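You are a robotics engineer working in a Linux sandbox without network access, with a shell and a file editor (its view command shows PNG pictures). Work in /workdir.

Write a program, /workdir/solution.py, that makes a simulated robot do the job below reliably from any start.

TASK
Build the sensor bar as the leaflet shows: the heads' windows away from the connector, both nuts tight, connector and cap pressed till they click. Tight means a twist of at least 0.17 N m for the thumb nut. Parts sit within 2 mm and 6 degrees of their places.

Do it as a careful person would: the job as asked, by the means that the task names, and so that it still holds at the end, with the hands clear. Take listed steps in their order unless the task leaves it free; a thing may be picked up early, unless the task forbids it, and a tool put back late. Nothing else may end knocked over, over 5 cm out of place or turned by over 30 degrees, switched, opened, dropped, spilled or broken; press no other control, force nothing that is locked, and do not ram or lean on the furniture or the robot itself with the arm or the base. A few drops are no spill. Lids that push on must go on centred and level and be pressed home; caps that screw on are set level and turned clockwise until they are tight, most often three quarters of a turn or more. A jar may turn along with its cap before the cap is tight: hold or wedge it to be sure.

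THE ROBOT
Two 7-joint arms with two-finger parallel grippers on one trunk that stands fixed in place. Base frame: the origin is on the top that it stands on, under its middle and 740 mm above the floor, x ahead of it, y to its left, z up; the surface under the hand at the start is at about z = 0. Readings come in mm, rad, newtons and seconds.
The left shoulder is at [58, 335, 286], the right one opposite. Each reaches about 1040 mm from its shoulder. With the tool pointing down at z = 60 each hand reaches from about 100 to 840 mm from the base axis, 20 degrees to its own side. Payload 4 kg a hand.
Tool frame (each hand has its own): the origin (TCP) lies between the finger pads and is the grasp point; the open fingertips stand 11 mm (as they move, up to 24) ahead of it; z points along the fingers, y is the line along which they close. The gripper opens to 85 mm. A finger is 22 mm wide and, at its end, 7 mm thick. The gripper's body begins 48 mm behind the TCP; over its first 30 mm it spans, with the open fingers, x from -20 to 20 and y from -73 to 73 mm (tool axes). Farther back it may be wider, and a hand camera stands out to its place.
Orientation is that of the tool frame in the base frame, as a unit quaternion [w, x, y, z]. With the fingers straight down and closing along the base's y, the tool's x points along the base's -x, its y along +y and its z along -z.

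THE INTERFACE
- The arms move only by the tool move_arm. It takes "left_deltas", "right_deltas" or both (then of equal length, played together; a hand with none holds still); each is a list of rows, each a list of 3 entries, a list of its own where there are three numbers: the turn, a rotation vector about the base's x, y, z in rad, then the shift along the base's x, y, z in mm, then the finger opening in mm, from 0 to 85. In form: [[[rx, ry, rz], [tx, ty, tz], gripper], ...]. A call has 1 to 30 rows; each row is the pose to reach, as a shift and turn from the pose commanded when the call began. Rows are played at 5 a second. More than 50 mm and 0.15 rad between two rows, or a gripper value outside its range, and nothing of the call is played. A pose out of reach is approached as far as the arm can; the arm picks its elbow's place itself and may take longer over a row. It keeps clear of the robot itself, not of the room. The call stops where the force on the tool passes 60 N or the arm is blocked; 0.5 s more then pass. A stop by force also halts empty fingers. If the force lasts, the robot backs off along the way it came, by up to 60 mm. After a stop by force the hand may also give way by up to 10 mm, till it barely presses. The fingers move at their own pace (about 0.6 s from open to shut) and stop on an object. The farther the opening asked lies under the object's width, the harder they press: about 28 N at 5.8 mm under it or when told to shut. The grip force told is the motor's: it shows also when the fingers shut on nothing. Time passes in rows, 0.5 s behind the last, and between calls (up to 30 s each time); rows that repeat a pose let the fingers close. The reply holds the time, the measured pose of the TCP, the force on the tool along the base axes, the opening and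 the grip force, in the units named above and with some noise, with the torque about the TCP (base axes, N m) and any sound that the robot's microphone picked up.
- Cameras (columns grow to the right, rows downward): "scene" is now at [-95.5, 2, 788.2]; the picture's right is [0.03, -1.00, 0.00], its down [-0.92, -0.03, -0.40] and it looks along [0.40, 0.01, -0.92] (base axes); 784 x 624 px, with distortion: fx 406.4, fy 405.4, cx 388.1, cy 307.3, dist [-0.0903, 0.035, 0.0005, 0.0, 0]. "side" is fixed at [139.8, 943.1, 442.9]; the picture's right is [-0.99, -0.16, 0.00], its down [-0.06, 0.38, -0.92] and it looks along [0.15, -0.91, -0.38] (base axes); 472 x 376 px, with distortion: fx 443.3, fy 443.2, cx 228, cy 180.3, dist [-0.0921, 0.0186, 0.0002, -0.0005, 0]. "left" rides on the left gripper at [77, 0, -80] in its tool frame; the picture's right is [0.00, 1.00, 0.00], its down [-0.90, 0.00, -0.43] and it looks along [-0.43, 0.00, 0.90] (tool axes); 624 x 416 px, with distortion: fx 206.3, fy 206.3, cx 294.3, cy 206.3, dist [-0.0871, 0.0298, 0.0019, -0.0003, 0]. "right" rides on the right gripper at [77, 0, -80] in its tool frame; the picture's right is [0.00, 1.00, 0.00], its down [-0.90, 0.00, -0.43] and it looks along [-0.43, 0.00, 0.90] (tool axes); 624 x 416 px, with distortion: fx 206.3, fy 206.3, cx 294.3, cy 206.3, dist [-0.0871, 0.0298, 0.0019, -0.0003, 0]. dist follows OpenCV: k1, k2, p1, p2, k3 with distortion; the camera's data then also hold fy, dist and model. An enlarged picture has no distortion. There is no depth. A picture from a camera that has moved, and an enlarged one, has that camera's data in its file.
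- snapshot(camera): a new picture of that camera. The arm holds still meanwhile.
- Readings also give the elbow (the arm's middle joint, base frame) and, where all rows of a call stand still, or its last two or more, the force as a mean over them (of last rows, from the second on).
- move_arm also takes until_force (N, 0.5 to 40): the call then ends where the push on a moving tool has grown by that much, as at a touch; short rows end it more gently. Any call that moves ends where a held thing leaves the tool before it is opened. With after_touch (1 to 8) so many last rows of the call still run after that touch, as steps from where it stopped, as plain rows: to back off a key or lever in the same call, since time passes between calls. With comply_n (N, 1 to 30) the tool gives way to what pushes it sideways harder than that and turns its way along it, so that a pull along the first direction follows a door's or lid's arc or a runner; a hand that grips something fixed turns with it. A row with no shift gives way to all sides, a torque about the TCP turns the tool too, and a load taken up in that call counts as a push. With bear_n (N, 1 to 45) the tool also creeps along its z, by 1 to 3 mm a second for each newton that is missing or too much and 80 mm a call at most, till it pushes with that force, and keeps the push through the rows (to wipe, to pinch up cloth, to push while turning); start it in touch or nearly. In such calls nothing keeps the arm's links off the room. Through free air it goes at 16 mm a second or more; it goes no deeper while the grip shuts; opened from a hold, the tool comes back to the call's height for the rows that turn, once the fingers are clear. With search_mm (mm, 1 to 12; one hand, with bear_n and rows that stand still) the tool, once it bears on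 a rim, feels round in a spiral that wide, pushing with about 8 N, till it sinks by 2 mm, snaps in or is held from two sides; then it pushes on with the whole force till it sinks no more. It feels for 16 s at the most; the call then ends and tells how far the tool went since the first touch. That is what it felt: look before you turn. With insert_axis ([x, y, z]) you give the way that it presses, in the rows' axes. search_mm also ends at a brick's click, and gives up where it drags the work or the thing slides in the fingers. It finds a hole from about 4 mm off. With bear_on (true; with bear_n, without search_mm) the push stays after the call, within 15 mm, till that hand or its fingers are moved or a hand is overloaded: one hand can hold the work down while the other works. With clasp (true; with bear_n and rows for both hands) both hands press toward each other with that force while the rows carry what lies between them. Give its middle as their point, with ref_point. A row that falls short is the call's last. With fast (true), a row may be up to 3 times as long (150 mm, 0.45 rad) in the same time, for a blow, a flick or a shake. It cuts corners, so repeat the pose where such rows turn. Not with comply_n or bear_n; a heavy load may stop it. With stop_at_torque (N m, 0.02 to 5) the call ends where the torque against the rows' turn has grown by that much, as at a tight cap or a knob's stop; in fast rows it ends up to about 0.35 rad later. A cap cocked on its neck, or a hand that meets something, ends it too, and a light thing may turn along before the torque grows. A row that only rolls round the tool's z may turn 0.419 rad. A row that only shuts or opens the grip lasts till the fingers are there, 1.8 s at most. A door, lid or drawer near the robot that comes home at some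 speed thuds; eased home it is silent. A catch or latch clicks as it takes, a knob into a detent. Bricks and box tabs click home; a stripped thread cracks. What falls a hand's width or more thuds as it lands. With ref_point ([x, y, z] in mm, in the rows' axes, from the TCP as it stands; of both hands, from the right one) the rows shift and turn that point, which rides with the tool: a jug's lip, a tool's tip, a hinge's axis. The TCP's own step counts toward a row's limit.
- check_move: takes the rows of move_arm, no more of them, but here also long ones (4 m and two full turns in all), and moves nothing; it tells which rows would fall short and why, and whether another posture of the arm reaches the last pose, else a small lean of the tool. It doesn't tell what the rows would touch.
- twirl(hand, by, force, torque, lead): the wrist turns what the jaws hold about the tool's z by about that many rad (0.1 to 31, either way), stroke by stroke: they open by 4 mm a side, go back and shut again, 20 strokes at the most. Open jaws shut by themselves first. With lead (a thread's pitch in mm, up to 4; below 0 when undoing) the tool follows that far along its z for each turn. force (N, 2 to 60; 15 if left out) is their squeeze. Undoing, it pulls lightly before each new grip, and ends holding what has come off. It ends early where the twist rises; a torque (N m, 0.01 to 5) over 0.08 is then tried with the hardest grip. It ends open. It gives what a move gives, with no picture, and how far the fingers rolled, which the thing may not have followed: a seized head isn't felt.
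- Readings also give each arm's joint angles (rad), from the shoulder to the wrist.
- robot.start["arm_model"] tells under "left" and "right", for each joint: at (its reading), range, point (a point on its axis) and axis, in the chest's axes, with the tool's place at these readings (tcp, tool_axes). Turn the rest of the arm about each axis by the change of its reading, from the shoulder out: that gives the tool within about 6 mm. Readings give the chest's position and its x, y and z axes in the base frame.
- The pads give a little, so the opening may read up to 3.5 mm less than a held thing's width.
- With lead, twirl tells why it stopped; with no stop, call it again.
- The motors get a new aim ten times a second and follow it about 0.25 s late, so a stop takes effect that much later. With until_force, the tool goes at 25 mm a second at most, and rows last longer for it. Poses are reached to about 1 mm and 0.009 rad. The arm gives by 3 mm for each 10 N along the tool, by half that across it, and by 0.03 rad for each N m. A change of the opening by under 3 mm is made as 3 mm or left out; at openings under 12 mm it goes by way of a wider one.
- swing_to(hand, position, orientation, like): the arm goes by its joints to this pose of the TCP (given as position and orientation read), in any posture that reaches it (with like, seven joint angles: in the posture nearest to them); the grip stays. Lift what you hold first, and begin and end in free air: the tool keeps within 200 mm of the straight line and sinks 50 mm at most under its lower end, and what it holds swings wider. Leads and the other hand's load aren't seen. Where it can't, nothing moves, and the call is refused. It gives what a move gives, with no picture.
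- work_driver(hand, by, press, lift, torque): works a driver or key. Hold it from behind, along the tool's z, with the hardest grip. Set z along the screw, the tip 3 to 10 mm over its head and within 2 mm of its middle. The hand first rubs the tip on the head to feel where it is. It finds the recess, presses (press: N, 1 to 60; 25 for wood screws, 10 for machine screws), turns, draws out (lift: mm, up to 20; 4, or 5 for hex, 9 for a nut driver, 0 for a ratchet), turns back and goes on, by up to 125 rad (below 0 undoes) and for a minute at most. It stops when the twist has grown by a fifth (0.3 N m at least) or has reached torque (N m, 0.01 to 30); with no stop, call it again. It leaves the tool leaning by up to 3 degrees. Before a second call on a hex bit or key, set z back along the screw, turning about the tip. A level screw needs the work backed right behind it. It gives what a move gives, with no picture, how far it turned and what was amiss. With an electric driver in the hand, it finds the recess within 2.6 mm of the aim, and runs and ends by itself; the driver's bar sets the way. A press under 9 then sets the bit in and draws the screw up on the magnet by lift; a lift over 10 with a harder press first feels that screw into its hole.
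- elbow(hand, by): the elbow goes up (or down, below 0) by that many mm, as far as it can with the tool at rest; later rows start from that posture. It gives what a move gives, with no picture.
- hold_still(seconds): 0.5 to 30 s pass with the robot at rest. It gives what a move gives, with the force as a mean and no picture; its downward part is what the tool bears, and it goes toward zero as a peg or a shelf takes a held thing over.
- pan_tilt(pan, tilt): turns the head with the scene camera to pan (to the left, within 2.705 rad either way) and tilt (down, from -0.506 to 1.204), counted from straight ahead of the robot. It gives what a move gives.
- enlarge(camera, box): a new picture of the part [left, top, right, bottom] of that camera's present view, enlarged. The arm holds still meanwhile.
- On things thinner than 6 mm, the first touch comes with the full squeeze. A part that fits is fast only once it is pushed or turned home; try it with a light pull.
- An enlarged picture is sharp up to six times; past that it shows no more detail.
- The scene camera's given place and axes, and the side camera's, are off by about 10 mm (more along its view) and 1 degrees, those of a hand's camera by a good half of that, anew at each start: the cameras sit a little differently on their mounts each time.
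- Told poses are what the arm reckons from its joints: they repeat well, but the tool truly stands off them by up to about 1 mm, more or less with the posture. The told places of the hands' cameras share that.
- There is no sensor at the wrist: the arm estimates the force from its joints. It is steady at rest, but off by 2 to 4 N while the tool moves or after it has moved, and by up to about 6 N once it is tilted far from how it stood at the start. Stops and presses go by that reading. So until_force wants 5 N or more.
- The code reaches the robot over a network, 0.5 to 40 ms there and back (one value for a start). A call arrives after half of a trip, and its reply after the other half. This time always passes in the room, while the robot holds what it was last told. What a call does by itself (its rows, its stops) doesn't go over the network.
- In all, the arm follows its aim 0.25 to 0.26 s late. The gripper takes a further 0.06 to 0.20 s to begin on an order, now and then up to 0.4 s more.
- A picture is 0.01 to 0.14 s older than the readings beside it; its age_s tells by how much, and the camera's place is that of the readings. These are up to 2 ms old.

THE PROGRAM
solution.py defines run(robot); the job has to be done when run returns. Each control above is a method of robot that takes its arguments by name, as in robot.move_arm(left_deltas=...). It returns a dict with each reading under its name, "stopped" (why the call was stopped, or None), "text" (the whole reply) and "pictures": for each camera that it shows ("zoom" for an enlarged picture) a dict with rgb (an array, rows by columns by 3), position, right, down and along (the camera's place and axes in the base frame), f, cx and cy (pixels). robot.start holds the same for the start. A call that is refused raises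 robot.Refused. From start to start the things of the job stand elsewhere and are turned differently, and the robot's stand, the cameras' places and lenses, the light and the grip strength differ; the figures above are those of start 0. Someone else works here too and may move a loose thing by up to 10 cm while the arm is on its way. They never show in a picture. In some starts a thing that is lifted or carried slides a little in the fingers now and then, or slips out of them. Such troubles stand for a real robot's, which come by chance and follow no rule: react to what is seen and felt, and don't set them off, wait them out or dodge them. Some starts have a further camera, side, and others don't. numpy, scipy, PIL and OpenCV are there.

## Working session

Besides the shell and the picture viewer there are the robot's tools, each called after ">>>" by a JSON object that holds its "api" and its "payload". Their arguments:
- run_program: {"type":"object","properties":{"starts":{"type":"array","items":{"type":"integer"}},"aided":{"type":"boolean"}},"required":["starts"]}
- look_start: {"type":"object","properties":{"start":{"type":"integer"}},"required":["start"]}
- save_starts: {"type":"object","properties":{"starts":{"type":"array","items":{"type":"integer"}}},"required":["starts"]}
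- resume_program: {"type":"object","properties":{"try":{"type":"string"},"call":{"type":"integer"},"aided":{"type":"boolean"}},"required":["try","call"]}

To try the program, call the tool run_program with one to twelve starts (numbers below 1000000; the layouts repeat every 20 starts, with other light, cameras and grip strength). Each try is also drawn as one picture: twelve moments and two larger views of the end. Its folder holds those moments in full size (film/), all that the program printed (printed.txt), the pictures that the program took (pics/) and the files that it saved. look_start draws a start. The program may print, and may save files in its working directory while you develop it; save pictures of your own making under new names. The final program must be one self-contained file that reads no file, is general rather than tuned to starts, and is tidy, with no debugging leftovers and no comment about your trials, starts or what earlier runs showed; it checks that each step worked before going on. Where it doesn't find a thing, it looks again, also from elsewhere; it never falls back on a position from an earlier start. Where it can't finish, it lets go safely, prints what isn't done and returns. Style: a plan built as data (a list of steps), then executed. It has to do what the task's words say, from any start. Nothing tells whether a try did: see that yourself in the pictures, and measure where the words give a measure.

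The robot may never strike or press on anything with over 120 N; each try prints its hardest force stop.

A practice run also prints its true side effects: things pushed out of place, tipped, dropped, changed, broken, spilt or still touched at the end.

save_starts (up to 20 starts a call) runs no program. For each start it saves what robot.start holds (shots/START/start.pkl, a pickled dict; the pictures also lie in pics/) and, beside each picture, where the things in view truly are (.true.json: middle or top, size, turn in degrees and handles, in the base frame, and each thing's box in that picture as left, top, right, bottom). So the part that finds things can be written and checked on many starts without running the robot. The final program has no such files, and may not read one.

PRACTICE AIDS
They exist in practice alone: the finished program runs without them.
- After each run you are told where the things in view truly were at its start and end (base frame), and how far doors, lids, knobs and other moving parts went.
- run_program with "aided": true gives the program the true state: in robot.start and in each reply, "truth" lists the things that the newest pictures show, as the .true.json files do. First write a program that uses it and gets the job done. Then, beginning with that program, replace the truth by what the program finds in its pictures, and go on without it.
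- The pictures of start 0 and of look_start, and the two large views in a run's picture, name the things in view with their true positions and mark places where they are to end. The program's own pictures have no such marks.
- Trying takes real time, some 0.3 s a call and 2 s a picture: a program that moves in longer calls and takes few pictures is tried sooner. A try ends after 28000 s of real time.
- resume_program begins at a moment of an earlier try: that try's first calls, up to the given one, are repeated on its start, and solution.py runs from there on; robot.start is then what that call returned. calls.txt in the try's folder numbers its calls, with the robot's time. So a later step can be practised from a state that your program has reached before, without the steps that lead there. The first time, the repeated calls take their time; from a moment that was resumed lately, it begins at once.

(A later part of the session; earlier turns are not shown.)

>>> {"api": "run_program", "payload": {"starts": [40,41,42,43,44,45,46,47,48,49], "aided": true}}

```text
start 40: the program ran to its end; ended at 150 s after 55 calls; force stops 0; side effects: none; picture: runs/010_start40/film.png
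truly, at the start (base frame, mm): circuit board middle [286.0, 346.0, 17.0], turned -65.0 degrees; light baffle middle [516.0, 384.0, 12.0], turned -63.0 degrees; cover plate middle [212.0, 317.0, 16.0], turned -65.0 degrees; sensor head middle [195.0, -126.0, 24.0], turned -103.0 degrees; red lens middle [459.0, -377.0, 8.0], turned -130.0 degrees; sensor head middle [184.0, -174.0, 24.0], turned -103.0 degrees; green lens middle [176.0, -27.0, 8.0], turned 98.0 degrees; sensor head middle [172.0, -223.0, 24.0], turned -103.0 degrees; yellow lens middle [466.0, -155.0, 8.0], turned 59.0 degrees; sensor head middle [161.0, -272.0, 24.0], turned -103.0 degrees; purple lens middle [437.0, -4.0, 8.0], turned -10.0 degrees; thumb nut middle [209.0, 19.0, 7.0], turned -9.0 degrees; thumb nut middle [423.0, -73.0, 7.0], turned 135.0 degrees; round connector middle [110.0, -402.0, 10.0], turned 4.0 degrees; connector cap middle [367.0, -49.0, 7.0], turned 179.0 degrees; leaflet middle [611.0, -48.0, 133.0], turned -94.0 degrees
truly, at the end (base frame, mm): circuit board middle [286.0, 346.0, 17.0], turned -65.0 degrees; light baffle middle [516.0, 384.0, 12.0], turned -63.0 degrees; cover plate middle [212.0, 317.0, 16.0], turned -65.0 degrees; sensor head middle [195.0, -126.0, 24.0], turned -103.0 degrees; red lens middle [459.0, -377.0, 8.0], turned -130.0 degrees; sensor head middle [184.0, -174.0, 24.0], turned -103.0 degrees; green lens middle [176.0, -27.0, 8.0], turned 98.0 degrees; sensor head middle [172.0, -223.0, 24.0], turned -103.0 degrees; yellow lens middle [466.0, -155.0, 8.0], turned 59.0 degrees; sensor head middle [161.0, -272.0, 24.0], turned -103.0 degrees; purple lens middle [437.0, -4.0, 8.0], turned -10.0 degrees; thumb nut middle [209.0, 19.0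, 7.0], turned -9.0 degrees; thumb nut middle [423.0, -73.0, 7.0], turned 135.0 degrees; round connector middle [110.0, -402.0, 10.0], turned 4.0 degrees; connector cap middle [367.0, -49.0, 7.0], turned 179.0 degrees; small parts rack middle [236.0, -212.0, 10.0], turned -103.0 degrees
jig [323.21  74.3    0.66] yaw -90.2 tilt 0.4 0.86 leaflet [519.31 -32.46  12.68] yaw -94.3 tilt 3.1 0.98 11s
[0.93 0.98 0.91 0.97 0.87 0.97]left [-2.27  3.96  5.95] [-0.55 -0.41  0.55] [314.73  65.54   0.  ] yaw -90.1 tilt 0.0 0.14 42s
[0.89 0.97 0.91 0.96 0.84 0.96]right [ 0.24  4.37 -1.92] [-0.07 -0.08 -0.09] [315.4   65.22   0.  ] yaw -90.0 tilt 0.0 0.40 82s
91s

start 41: the program ran to its end; ended at 153 s after 56 calls; force stops 0; side effects: none; picture: runs/010_start41/film.png
truly, at the start (base frame, mm): circuit board middle [317.0, 358.0, 17.0], turned -110.0 degrees; light baffle middle [507.0, 415.0, 12.0], turned -166.0 degrees; cover plate middle [243.0, 389.0, 16.0], turned -110.0 degrees; sensor head middle [180.0, -170.0, 24.0], turned -98.0 degrees; red lens middle [397.0, -53.0, 8.0], turned -117.0 degrees; sensor head middle [173.0, -219.0, 24.0], turned -98.0 degrees; green lens middle [169.0, -77.0, 8.0], turned 89.0 degrees; sensor head middle [165.0, -269.0, 24.0], turned -98.0 degrees; yellow lens middle [469.0, -350.0, 8.0], turned -18.0 degrees; sensor head middle [158.0, -318.0, 24.0], turned -98.0 degrees; purple lens middle [328.0, -436.0, 8.0], turned -130.0 degrees; thumb nut middle [213.0, 92.0, 7.0], turned -139.0 degrees; thumb nut middle [435.0, 57.0, 7.0], turned 10.0 degrees; round connector middle [415.0, -1.0, 10.0], turned -125.0 degrees; connector cap middle [447.0, -240.0, 7.0], turned -8.0 degrees; leaflet middle [598.0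, -63.0, 133.0], turned -98.0 degrees
truly, at the end (base frame, mm): circuit board middle [317.0, 358.0, 17.0], turned -110.0 degrees; light baffle middle [507.0, 415.0, 12.0], turned -166.0 degrees; cover plate middle [243.0, 389.0, 16.0], turned -110.0 degrees; sensor head middle [180.0, -170.0, 24.0], turned -98.0 degrees; red lens middle [397.0, -53.0, 8.0], turned -117.0 degrees; sensor head middle [173.0, -219.0, 24.0], turned -98.0 degrees; green lens middle [169.0, -77.0, 8.0], turned 89.0 degrees; sensor head middle [165.0, -269.0, 24.0], turned -98.0 degrees; yellow lens middle [469.0, -350.0, 8.0], turned -18.0 degrees; sensor head middle [158.0, -318.0, 24.0], turned -98.0 degrees; purple lens middle [328.0, -436.0, 8.0], turned -130.0 degrees; thumb nut middle [213.0, 92.0, 7.0], turned -139.0 degrees; thumb nut middle [435.0, 57.0, 7.0], turned 10.0 degrees; round connector middle [415.0, -1.0, 10.0], turned -125.0 degrees; connector cap middle [447.0, -240.0, 7.0], turned -8.0 degrees; small parts rack middle [228.0, -253.0, 10.0], turned -98.0 degrees
jig [285.8   52.02 -14.89] yaw -89.0 tilt 0.6 0.90 leaflet [471.87 -59.82  -4.63] yaw -96.8 tilt 3.8 0.99 17s
[0.89 0.96 0.87 0.94 0.85 0.96]left [ 2.21 10.21  1.72] [-0.02  0.11 -0.33] [315.27  64.68   0.  ] yaw -90.1 tilt 0.0 0.21 46s
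[0.91 0.98 0.9  0.97 0.84 0.98]right [-0.09 -0.73  7.11] [-0.18  0.34  0.34] [314.76  65.63   0.  ] yaw -90.0 tilt 0.0 0.22 81s
91s

start 42: the program ran to its end; ended at 151 s after 56 calls; force stops 0; side effects: none; picture: runs/010_start42/film.png
truly, at the start (base frame, mm): circuit board middle [348.0, 443.0, 17.0], turned -86.0 degrees; light baffle middle [465.0, 495.0, 12.0], turned 63.0 degrees; cover plate middle [267.0, 443.0, 16.0], turned -86.0 degrees; sensor head middle [210.0, -122.0, 24.0], turned -88.0 degrees; red lens middle [468.0, -248.0, 8.0], turned -103.0 degrees; sensor head middle [212.0, -172.0, 24.0], turned -88.0 degrees; green lens middle [386.0, 78.0, 8.0], turned 66.0 degrees; sensor head middle [214.0, -222.0, 24.0], turned -88.0 degrees; yellow lens middle [193.0, -33.0, 8.0], turned 11.0 degrees; sensor head middle [216.0, -272.0, 24.0], turned -88.0 degrees; purple lens middle [448.0, -137.0, 8.0], turned -39.0 degrees; thumb nut middle [399.0, -381.0, 7.0], turned 6.0 degrees; thumb nut middle [230.0, 80.0, 7.0], turned -129.0 degrees; round connector middle [152.0, 109.0, 10.0], turned 20.0 degrees; connector cap middle [187.0, -352.0, 7.0], turned -73.0 degrees; bar base middle [315.0, 100.0, 34.0], turned -90.0 degrees
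truly, at the end (base frame, mm): circuit board middle [348.0, 443.0, 17.0], turned -86.0 degrees; light baffle middle [465.0, 495.0, 12.0], turned 63.0 degrees; cover plate middle [267.0, 443.0, 16.0], turned -86.0 degrees; sensor head middle [210.0, -122.0, 24.0], turned -88.0 degrees; red lens middle [468.0, -248.0, 8.0], turned -103.0 degrees; sensor head middle [212.0, -172.0, 24.0], turned -88.0 degrees; green lens middle [386.0, 78.0, 8.0], turned 66.0 degrees; sensor head middle [214.0, -222.0, 24.0], turned -88.0 degrees; yellow lens middle [193.0, -33.0, 8.0], turned 11.0 degrees; sensor head middle [216.0, -272.0, 24.0], turned -88.0 degrees; purple lens middle [448.0, -137.0, 8.0], turned -39.0 degrees; thumb nut middle [399.0, -381.0, 7.0], turned 6.0 degrees; thumb nut middle [230.0, 80.0, 7.0], turned -129.0 degrees; round connector middle [152.0, 109.0, 10.0], turned 20.0 degrees; connector cap middle [187.0, -352.0, 7.0], turned -73.0 degrees; small parts rack middle [273.0, -194.0, 10.0], turned -88.0 degrees
jig [317.22 112.99 -13.93] yaw -89.2 tilt 0.6 0.83 leaflet [527.81  99.55  -3.24] yaw -90.9 tilt 2.2 0.85 13s
[0.83 0.96 0.86 0.94 0.78 0.94]left [-0.1   1.16 -2.35] [-0.27  0.28 -0.17] [316.   114.01   0.  ] yaw -90.1 tilt 0.0 0.21 38s
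[0.87 0.97 0.89 0.96 0.85 0.97]right [ 2.83  2.48 -3.95] [-0.58 -0.7   0.3 ] [315.56 115.05   0.  ] yaw -90.1 tilt 0.0 0.15 71s
81s

start 43: the program ran to its end; ended at 153 s after 58 calls; force stops 0; side effects: none; picture: runs/010_start43/film.png
truly, at the start (base frame, mm): circuit board middle [263.0, 313.0, 17.0], turned -75.0 degrees; light baffle middle [416.0, 296.0, 12.0], turned 38.0 degrees; cover plate middle [185.0, 297.0, 16.0], turned -75.0 degrees; sensor head middle [288.0, -166.0, 24.0], turned -92.0 degrees; red lens middle [452.0, -12.0, 8.0], turned 60.0 degrees; sensor head middle [286.0, -216.0, 24.0], turned -92.0 degrees; green lens middle [197.0, -379.0, 8.0], turned 132.0 degrees; sensor head middle [285.0, -266.0, 24.0], turned -92.0 degrees; yellow lens middle [397.0, -70.0, 8.0], turned 36.0 degrees; sensor head middle [283.0, -316.0, 24.0], turned -92.0 degrees; purple lens middle [160.0, -253.0, 8.0], turned 156.0 degrees; thumb nut middle [210.0, 76.0, 7.0], turned -56.0 degrees; thumb nut middle [480.0, -286.0, 7.0], turned 131.0 degrees; round connector middle [383.0, 67.0, 10.0], turned -33.0 degrees; connector cap middle [333.0, -420.0, 7.0], turned -116.0 degrees; leaflet middle [616.0, -17.0, 133.0], turned -91.0 degrees
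truly, at the end (base frame, mm): circuit board middle [263.0, 313.0, 17.0], turned -75.0 degrees; light baffle middle [416.0, 296.0, 12.0], turned 38.0 degrees; cover plate middle [185.0, 297.0, 16.0], turned -75.0 degrees; sensor head middle [288.0, -166.0, 24.0], turned -92.0 degrees; red lens middle [452.0, -12.0, 8.0], turned 60.0 degrees; sensor head middle [286.0, -216.0, 24.0], turned -92.0 degrees; green lens middle [197.0, -379.0, 8.0], turned 132.0 degrees; sensor head middle [285.0, -266.0, 24.0], turned -92.0 degrees; yellow lens middle [397.0, -70.0, 8.0], turned 36.0 degrees; sensor head middle [283.0, -316.0, 24.0], turned -92.0 degrees; purple lens middle [160.0, -253.0, 8.0], turned 156.0 degrees; thumb nut middle [210.0, 76.0, 7.0], turned -56.0 degrees; thumb nut middle [480.0, -286.0, 7.0], turned 131.0 degrees; round connector middle [383.0, 67.0, 10.0], turned -33.0 degrees; connector cap middle [333.0, -420.0, 7.0], turned -116.0 degrees; small parts rack middle [346.0, -243.0, 10.0], turned -92.0 degrees
jig [310.98  54.24 -23.23] yaw -90.1 tilt 0.3 0.86 leaflet [511.42 -26.49 -12.29] yaw -90.6 tilt 3.4 0.99 11s
[0.9  0.97 0.89 0.97 0.91 0.97]left [ 1.09 -1.69  9.98] [ 0.33 -0.1  -0.31] [315.31  65.64   0.  ] yaw -89.9 tilt 0.0 0.13 44s
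[0.85 0.97 0.85 0.94 0.86 0.95]right [ -3.   -10.04  -1.57] [-0.54 -0.55  0.05] [314.63  65.33   0.  ] yaw -90.1 tilt 0.0 0.16 85s
94s

start 44: the program ran to its end; ended at 153 s after 56 calls; force stops 0; side effects: none; picture: runs/010_start44/film.png
truly, at the start (base frame, mm): circuit board middle [214.0, 480.0, 17.0], turned -102.0 degrees; light baffle middle [470.0, 552.0, 12.0], turned -148.0 degrees; cover plate middle [137.0, 502.0, 16.0], turned -102.0 degrees; sensor head middle [251.0, 57.0, 24.0], turned -93.0 degrees; red lens middle [474.0, -15.0, 8.0], turned -35.0 degrees; sensor head middle [249.0, 7.0, 24.0], turned -93.0 degrees; green lens middle [239.0, -224.0, 8.0], turned -74.0 degrees; sensor head middle [247.0, -43.0, 24.0], turned -93.0 degrees; yellow lens middle [462.0, 31.0, 8.0], turned 115.0 degrees; sensor head middle [245.0, -93.0, 24.0], turned -93.0 degrees; purple lens middle [383.0, -230.0, 8.0], turned -142.0 degrees; thumb nut middle [192.0, 258.0, 7.0], turned -125.0 degrees; thumb nut middle [368.0, 208.0, 7.0], turned -58.0 degrees; round connector middle [462.0, 179.0, 10.0], turned -147.0 degrees; connector cap middle [161.0, -147.0, 7.0], turned -162.0 degrees; small parts rack middle [308.0, -21.0, 10.0], turned -93.0 degrees
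truly, at the end (base frame, mm): circuit board middle [214.0, 480.0, 17.0], turned -102.0 degrees; light baffle middle [470.0, 552.0, 12.0], turned -148.0 degrees; cover plate middle [137.0, 502.0, 16.0], turned -102.0 degrees; sensor head middle [251.0, 57.0, 24.0], turned -93.0 degrees; red lens middle [474.0, -15.0, 8.0], turned -35.0 degrees; sensor head middle [249.0, 7.0, 24.0], turned -93.0 degrees; green lens middle [239.0, -224.0, 8.0], turned -74.0 degrees; sensor head middle [247.0, -43.0, 24.0], turned -93.0 degrees; yellow lens middle [462.0, 31.0, 8.0], turned 115.0 degrees; sensor head middle [245.0, -93.0, 24.0], turned -93.0 degrees; purple lens middle [383.0, -230.0, 8.0], turned -142.0 degrees; thumb nut middle [192.0, 258.0, 7.0], turned -125.0 degrees; thumb nut middle [368.0, 208.0, 7.0], turned -58.0 degrees; round connector middle [462.0, 179.0, 10.0], turned -147.0 degrees; connector cap middle [161.0, -147.0, 7.0], turned -162.0 degrees; small parts rack middle [308.0, -21.0, 10.0], turned -93.0 degrees
jig [287.3  257.68  11.46] yaw -89.7 tilt 0.5 0.85 leaflet [492.82 183.63  19.67] yaw -94.0 tilt 1.8 0.78 13s
[0.92 0.98 0.9  0.95 0.85 0.97]left [-4.21 -4.93 14.02] [ 0.3   0.11 -0.26] [314.75 265.71   0.  ] yaw -90.0 tilt 0.0 0.24 38s
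[0.88 0.96 0.91 0.96 0.83 0.96]right [-1.15  1.54 -8.47] [-0.39 -0.12  0.11] [314.46 264.87   0.  ] yaw -90.0 tilt 0.0 0.15 72s
81s

start 45: the program ran to its end; ended at 153 s after 58 calls; force stops 0; side effects: none; picture: runs/010_start45/film.png
truly, at the start (base frame, mm): circuit board middle [331.0, 335.0, 17.0], turned -77.0 degrees; light baffle middle [497.0, 318.0, 12.0], turned -78.0 degrees; cover plate middle [252.0, 321.0, 16.0], turned -77.0 degrees; sensor head middle [267.0, -229.0, 24.0], turned -87.0 degrees; red lens middle [162.0, -184.0, 8.0], turned 61.0 degrees; sensor head middle [270.0, -279.0, 24.0], turned -87.0 degrees; green lens middle [368.0, 13.0, 8.0], turned 35.0 degrees; sensor head middle [273.0, -329.0, 24.0], turned -87.0 degrees; yellow lens middle [302.0, -483.0, 8.0], turned 157.0 degrees; sensor head middle [276.0, -379.0, 24.0], turned -87.0 degrees; purple lens middle [167.0, -148.0, 8.0], turned 83.0 degrees; thumb nut middle [446.0, -146.0, 7.0], turned -86.0 degrees; thumb nut middle [459.0, -202.0, 7.0], turned 155.0 degrees; round connector middle [468.0, -287.0, 10.0], turned 115.0 degrees; connector cap middle [492.0, -324.0, 7.0], turned 99.0 degrees; leaflet middle [629.0, -38.0, 133.0], turned -94.0 degrees
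truly, at the end (base frame, mm): circuit board middle [331.0, 335.0, 17.0], turned -77.0 degrees; light baffle middle [497.0, 318.0, 12.0], turned -78.0 degrees; cover plate middle [252.0, 321.0, 16.0], turned -77.0 degrees; sensor head middle [267.0, -229.0, 24.0], turned -87.0 degrees; red lens middle [162.0, -184.0, 8.0], turned 61.0 degrees; sensor head middle [270.0, -279.0, 24.0], turned -87.0 degrees; green lens middle [368.0, 13.0, 8.0], turned 35.0 degrees; sensor head middle [273.0, -329.0, 24.0], turned -87.0 degrees; yellow lens middle [302.0, -483.0, 8.0], turned 157.0 degrees; sensor head middle [276.0, -379.0, 24.0], turned -87.0 degrees; purple lens middle [167.0, -148.0, 8.0], turned 83.0 degrees; thumb nut middle [446.0, -146.0, 7.0], turned -86.0 degrees; thumb nut middle [459.0, -202.0, 7.0], turned 155.0 degrees; round connector middle [468.0, -287.0, 10.0], turned 115.0 degrees; connector cap middle [492.0, -324.0, 7.0], turned 99.0 degrees; small parts rack middle [331.0, -300.0, 10.0], turned -87.0 degrees
jig [311.61  11.08  -2.2 ] yaw -89.9 tilt 0.1 0.85 leaflet [529.27 -33.67   6.46] yaw -94.9 tilt 2.6 0.75 11s
[0.83 0.95 0.85 0.93 0.8  0.95]left [  4.7    2.14 -15.63] [-0.62 -0.65 -0.59] [315.11  14.8    0.  ] yaw -90.0 tilt 0.0 0.21 44s
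[0.88 0.97 0.89 0.96 0.84 0.97]right [ 0.22 -1.17  1.68] [-0.21  0.11 -0.8 ] [313.86  13.8    0.  ] yaw -90.2 tilt 0.0 0.18 84s
93s

start 46: the program ran to its end; ended at 154 s after 57 calls; force stops 0; side effects: none; picture: runs/010_start46/film.png
truly, at the start (base frame, mm): circuit board middle [353.0, 321.0, 17.0], turned -84.0 degrees; light baffle middle [161.0, 200.0, 12.0], turned 77.0 degrees; cover plate middle [273.0, 318.0, 16.0], turned -84.0 degrees; sensor head middle [254.0, -202.0, 24.0], turned -87.0 degrees; red lens middle [451.0, -16.0, 8.0], turned -169.0 degrees; sensor head middle [257.0, -252.0, 24.0], turned -87.0 degrees; green lens middle [258.0, -31.0, 8.0], turned 119.0 degrees; sensor head middle [260.0, -302.0, 24.0], turned -87.0 degrees; yellow lens middle [438.0, -164.0, 8.0], turned -127.0 degrees; sensor head middle [263.0, -352.0, 24.0], turned -87.0 degrees; purple lens middle [164.0, -207.0, 8.0], turned -166.0 degrees; thumb nut middle [157.0, -71.0, 7.0], turned -71.0 degrees; thumb nut middle [240.0, -78.0, 7.0], turned -145.0 degrees; round connector middle [393.0, -36.0, 10.0], turned -55.0 degrees; connector cap middle [361.0, -419.0, 7.0], turned 120.0 degrees; leaflet middle [616.0, -26.0, 133.0], turned -78.0 degrees
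truly, at the end (base frame, mm): circuit board middle [353.0, 321.0, 17.0], turned -84.0 degrees; light baffle middle [161.0, 200.0, 12.0], turned 77.0 degrees; cover plate middle [273.0, 318.0, 16.0], turned -84.0 degrees; sensor head middle [254.0, -202.0, 24.0], turned -87.0 degrees; red lens middle [451.0, -16.0, 8.0], turned -169.0 degrees; sensor head middle [257.0, -252.0, 24.0], turned -87.0 degrees; green lens middle [258.0, -31.0, 8.0], turned 119.0 degrees; sensor head middle [260.0, -302.0, 24.0], turned -87.0 degrees; yellow lens middle [438.0, -164.0, 8.0], turned -127.0 degrees; sensor head middle [263.0, -352.0, 24.0], turned -87.0 degrees; purple lens middle [164.0, -207.0, 8.0], turned -166.0 degrees; thumb nut middle [157.0, -71.0, 7.0], turned -71.0 degrees; thumb nut middle [240.0, -78.0, 7.0], turned -145.0 degrees; round connector middle [393.0, -36.0, 10.0], turned -55.0 degrees; connector cap middle [361.0, -419.0, 7.0], turned 120.0 degrees; small parts rack middle [318.0, -274.0, 10.0], turned -87.0 degrees
jig [328.23  51.72   2.36] yaw -90.8 tilt 0.7 0.89 leaflet [528.94 -63.68  19.17] yaw -77.7 tilt 2.0 0.89 17s
[0.85 0.95 0.89 0.94 0.85 0.94]left [-3.28  3.73 -5.77] [-0.3   0.27 -0.  ] [315.8   64.73   0.  ] yaw -90.1 tilt 0.0 0.17 46s
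[0.89 0.97 0.91 0.95 0.85 0.96]right [-1.41 -5.08 -6.77] [ 0.07 -0.19  0.06] [314.63  64.74   0.  ] yaw -90.0 tilt 0.0 0.11 82s
91s

start 47: the program ran to its end; ended at 156 s after 57 calls; force stops 0; side effects: none; picture: runs/010_start47/film.png
truly, at the start (base frame, mm): circuit board middle [241.0, 78.0, 17.0], turned -64.0 degrees; light baffle middle [434.0, 130.0, 12.0], turned -41.0 degrees; cover plate middle [167.0, 48.0, 16.0], turned -64.0 degrees; sensor head middle [247.0, -441.0, 24.0], turned -90.0 degrees; red lens middle [176.0, -424.0, 8.0], turned -127.0 degrees; sensor head middle [247.0, -491.0, 24.0], turned -90.0 degrees; green lens middle [420.0, -203.0, 8.0], turned 100.0 degrees; sensor head middle [247.0, -541.0, 24.0], turned -90.0 degrees; yellow lens middle [438.0, -455.0, 8.0], turned -112.0 degrees; sensor head middle [246.0, -591.0, 24.0], turned -90.0 degrees; purple lens middle [232.0, -726.0, 8.0], turned 21.0 degrees; thumb nut middle [170.0, -477.0, 7.0], turned -135.0 degrees; thumb nut middle [161.0, -309.0, 7.0], turned -115.0 degrees; round connector middle [523.0, -533.0, 10.0], turned -70.0 degrees; connector cap middle [466.0, -573.0, 7.0], turned 90.0 degrees; leaflet middle [597.0, -239.0, 133.0], turned -98.0 degrees
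truly, at the end (base frame, mm): circuit board middle [241.0, 78.0, 17.0], turned -64.0 degrees; light baffle middle [434.0, 130.0, 12.0], turned -41.0 degrees; cover plate middle [167.0, 48.0, 16.0], turned -64.0 degrees; sensor head middle [247.0, -441.0, 24.0], turned -90.0 degrees; red lens middle [176.0, -424.0, 8.0], turned -127.0 degrees; sensor head middle [247.0, -491.0, 24.0], turned -90.0 degrees; green lens middle [420.0, -203.0, 8.0], turned 100.0 degrees; sensor head middle [247.0, -541.0, 24.0], turned -90.0 degrees; yellow lens middle [438.0, -455.0, 8.0], turned -112.0 degrees; sensor head middle [246.0, -591.0, 24.0], turned -90.0 degrees; purple lens middle [232.0, -726.0, 8.0], turned 21.0 degrees; thumb nut middle [170.0, -477.0, 7.0], turned -135.0 degrees; thumb nut middle [161.0, -309.0, 7.0], turned -115.0 degrees; round connector middle [523.0, -533.0, 10.0], turned -70.0 degrees; connector cap middle [466.0, -573.0, 7.0], turned 90.0 degrees; small parts rack middle [307.0, -516.0, 10.0], turned -90.0 degrees
jig [ 333.33 -227.49   -8.7 ] yaw -89.1 tilt 1.2 0.89 leaflet [ 518.22 -216.81    2.64] yaw -95.8 tilt 2.3 0.90 15s
[0.87 0.95 0.86 0.93 0.83 0.95]left [ 2.84 -4.09 -6.05] [-0.05 -0.26 -0.24] [ 315.1  -234.75    0.  ] yaw -89.9 tilt 0.0 0.30 46s
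[0.87 0.96 0.86 0.94 0.84 0.95]right [ 4.47 -6.64 12.81] [ 0.2   0.66 -0.51] [ 314.44 -234.58    0.  ] yaw -89.8 tilt 0.0 0.32 83s
90s

start 48: the program ran to its end; ended at 155 s after 58 calls; force stops 0; side effects: none; picture: runs/010_start48/film.png
truly, at the start (base frame, mm): circuit board middle [294.0, 276.0, 17.0], turned -111.0 degrees; light baffle middle [463.0, 169.0, 12.0], turned 154.0 degrees; cover plate middle [220.0, 309.0, 16.0], turned -111.0 degrees; sensor head middle [250.0, -314.0, 24.0], turned -88.0 degrees; red lens middle [222.0, -232.0, 8.0], turned -137.0 degrees; sensor head middle [252.0, -364.0, 24.0], turned -88.0 degrees; green lens middle [462.0, -136.0, 8.0], turned 31.0 degrees; sensor head middle [254.0, -414.0, 24.0], turned -88.0 degrees; yellow lens middle [185.0, -471.0, 8.0], turned 24.0 degrees; sensor head middle [256.0, -464.0, 24.0], turned -88.0 degrees; purple lens middle [389.0, -182.0, 8.0], turned -67.0 degrees; thumb nut middle [167.0, -47.0, 7.0], turned 38.0 degrees; thumb nut middle [436.0, -476.0, 7.0], turned 84.0 degrees; round connector middle [188.0, -147.0, 10.0], turned 167.0 degrees; connector cap middle [442.0, -356.0, 7.0], turned 75.0 degrees; bar base middle [315.0, -50.0, 34.0], turned -90.0 degrees
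truly, at the end (base frame, mm): circuit board middle [294.0, 276.0, 17.0], turned -111.0 degrees; light baffle middle [463.0, 169.0, 12.0], turned 154.0 degrees; cover plate middle [220.0, 309.0, 16.0], turned -111.0 degrees; sensor head middle [250.0, -314.0, 24.0], turned -88.0 degrees; red lens middle [222.0, -232.0, 8.0], turned -137.0 degrees; sensor head middle [252.0, -364.0, 24.0], turned -88.0 degrees; green lens middle [462.0, -136.0, 8.0], turned 31.0 degrees; sensor head middle [254.0, -414.0, 24.0], turned -88.0 degrees; yellow lens middle [185.0, -471.0, 8.0], turned 24.0 degrees; sensor head middle [256.0, -464.0, 24.0], turned -88.0 degrees; purple lens middle [389.0, -182.0, 8.0], turned -67.0 degrees; thumb nut middle [167.0, -47.0, 7.0], turned 38.0 degrees; thumb nut middle [436.0, -476.0, 7.0], turned 84.0 degrees; round connector middle [188.0, -147.0, 10.0], turned 167.0 degrees; connector cap middle [442.0, -356.0, 7.0], turned 75.0 degrees; small parts rack middle [313.0, -387.0, 10.0], turned -88.0 degrees
jig [317.45 -21.2   -2.44] yaw -90.3 tilt 0.6 0.84 leaflet [ 528.43 -121.37    7.88] yaw -97.5 tilt 2.8 0.81 11s
[0.93 0.97 0.91 0.96 0.88 0.97]left [-0.77  5.29  7.62] [-0.46 -0.16  0.17] [314.91 -34.79   0.  ] yaw -90.1 tilt 0.0 0.15 43s
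[0.89 0.97 0.88 0.95 0.87 0.96]right [6.17 2.15 6.39] [-0.16  0.51 -0.54] [315.51 -34.3    0.  ] yaw -90.0 tilt 0.0 0.16 83s
93s

start 49: the program ran to its end; ended at 155 s after 56 calls; force stops 0; side effects: none; picture: runs/010_start49/film.png
truly, at the start (base frame, mm): circuit board middle [314.0, 490.0, 17.0], turned -83.0 degrees; light baffle middle [515.0, 490.0, 12.0], turned 23.0 degrees; cover plate middle [234.0, 485.0, 16.0], turned -83.0 degrees; sensor head middle [137.0, -78.0, 24.0], turned -66.0 degrees; red lens middle [460.0, -32.0, 8.0], turned -179.0 degrees; sensor head middle [157.0, -123.0, 24.0], turned -66.0 degrees; green lens middle [228.0, 116.0, 8.0], turned 135.0 degrees; sensor head middle [177.0, -169.0, 24.0], turned -66.0 degrees; yellow lens middle [207.0, 57.0, 8.0], turned 173.0 degrees; sensor head middle [197.0, -215.0, 24.0], turned -66.0 degrees; purple lens middle [174.0, 68.0, 8.0], turned 65.0 degrees; thumb nut middle [431.0, 32.0, 7.0], turned -176.0 degrees; thumb nut middle [440.0, 94.0, 7.0], turned -49.0 degrees; round connector middle [491.0, -177.0, 10.0], turned 153.0 degrees; connector cap middle [449.0, -106.0, 7.0], turned -23.0 degrees; leaflet middle [613.0, 174.0, 133.0], turned -96.0 degrees
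truly, at the end (base frame, mm): circuit board middle [314.0, 490.0, 17.0], turned -83.0 degrees; light baffle middle [515.0, 490.0, 12.0], turned 23.0 degrees; cover plate middle [234.0, 485.0, 16.0], turned -83.0 degrees; sensor head middle [137.0, -78.0, 24.0], turned -66.0 degrees; red lens middle [460.0, -32.0, 8.0], turned -179.0 degrees; sensor head middle [157.0, -123.0, 24.0], turned -66.0 degrees; green lens middle [228.0, 116.0, 8.0], turned 135.0 degrees; sensor head middle [177.0, -169.0, 24.0], turned -66.0 degrees; yellow lens middle [207.0, 57.0, 8.0], turned 173.0 degrees; sensor head middle [197.0, -215.0, 24.0], turned -66.0 degrees; purple lens middle [174.0, 68.0, 8.0], turned 65.0 degrees; thumb nut middle [431.0, 32.0, 7.0], turned -176.0 degrees; thumb nut middle [440.0, 94.0, 7.0], turned -49.0 degrees; round connector middle [491.0, -177.0, 10.0], turned 153.0 degrees; connector cap middle [449.0, -106.0, 7.0], turned -23.0 degrees; small parts rack middle [222.0, -122.0, 10.0], turned -66.0 degrees
jig [325.82 174.04  24.58] yaw -90.7 tilt 1.3 0.86 leaflet [523.11 188.42  41.91] yaw -97.7 tilt 1.9 0.92 14s
[0.88 0.97 0.88 0.96 0.81 0.96]left [-7.43  1.59  8.12] [-0.27  0.07 -0.34] [314.89 164.53   0.  ] yaw -90.0 tilt 0.0 0.20 39s
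[0.89 0.98 0.91 0.96 0.86 0.97]right [  0.82  -1.92 -16.85] [0.34 0.13 0.27] [315.11 164.9    0.  ] yaw -90.1 tilt 0.0 0.18 73s
82s
```

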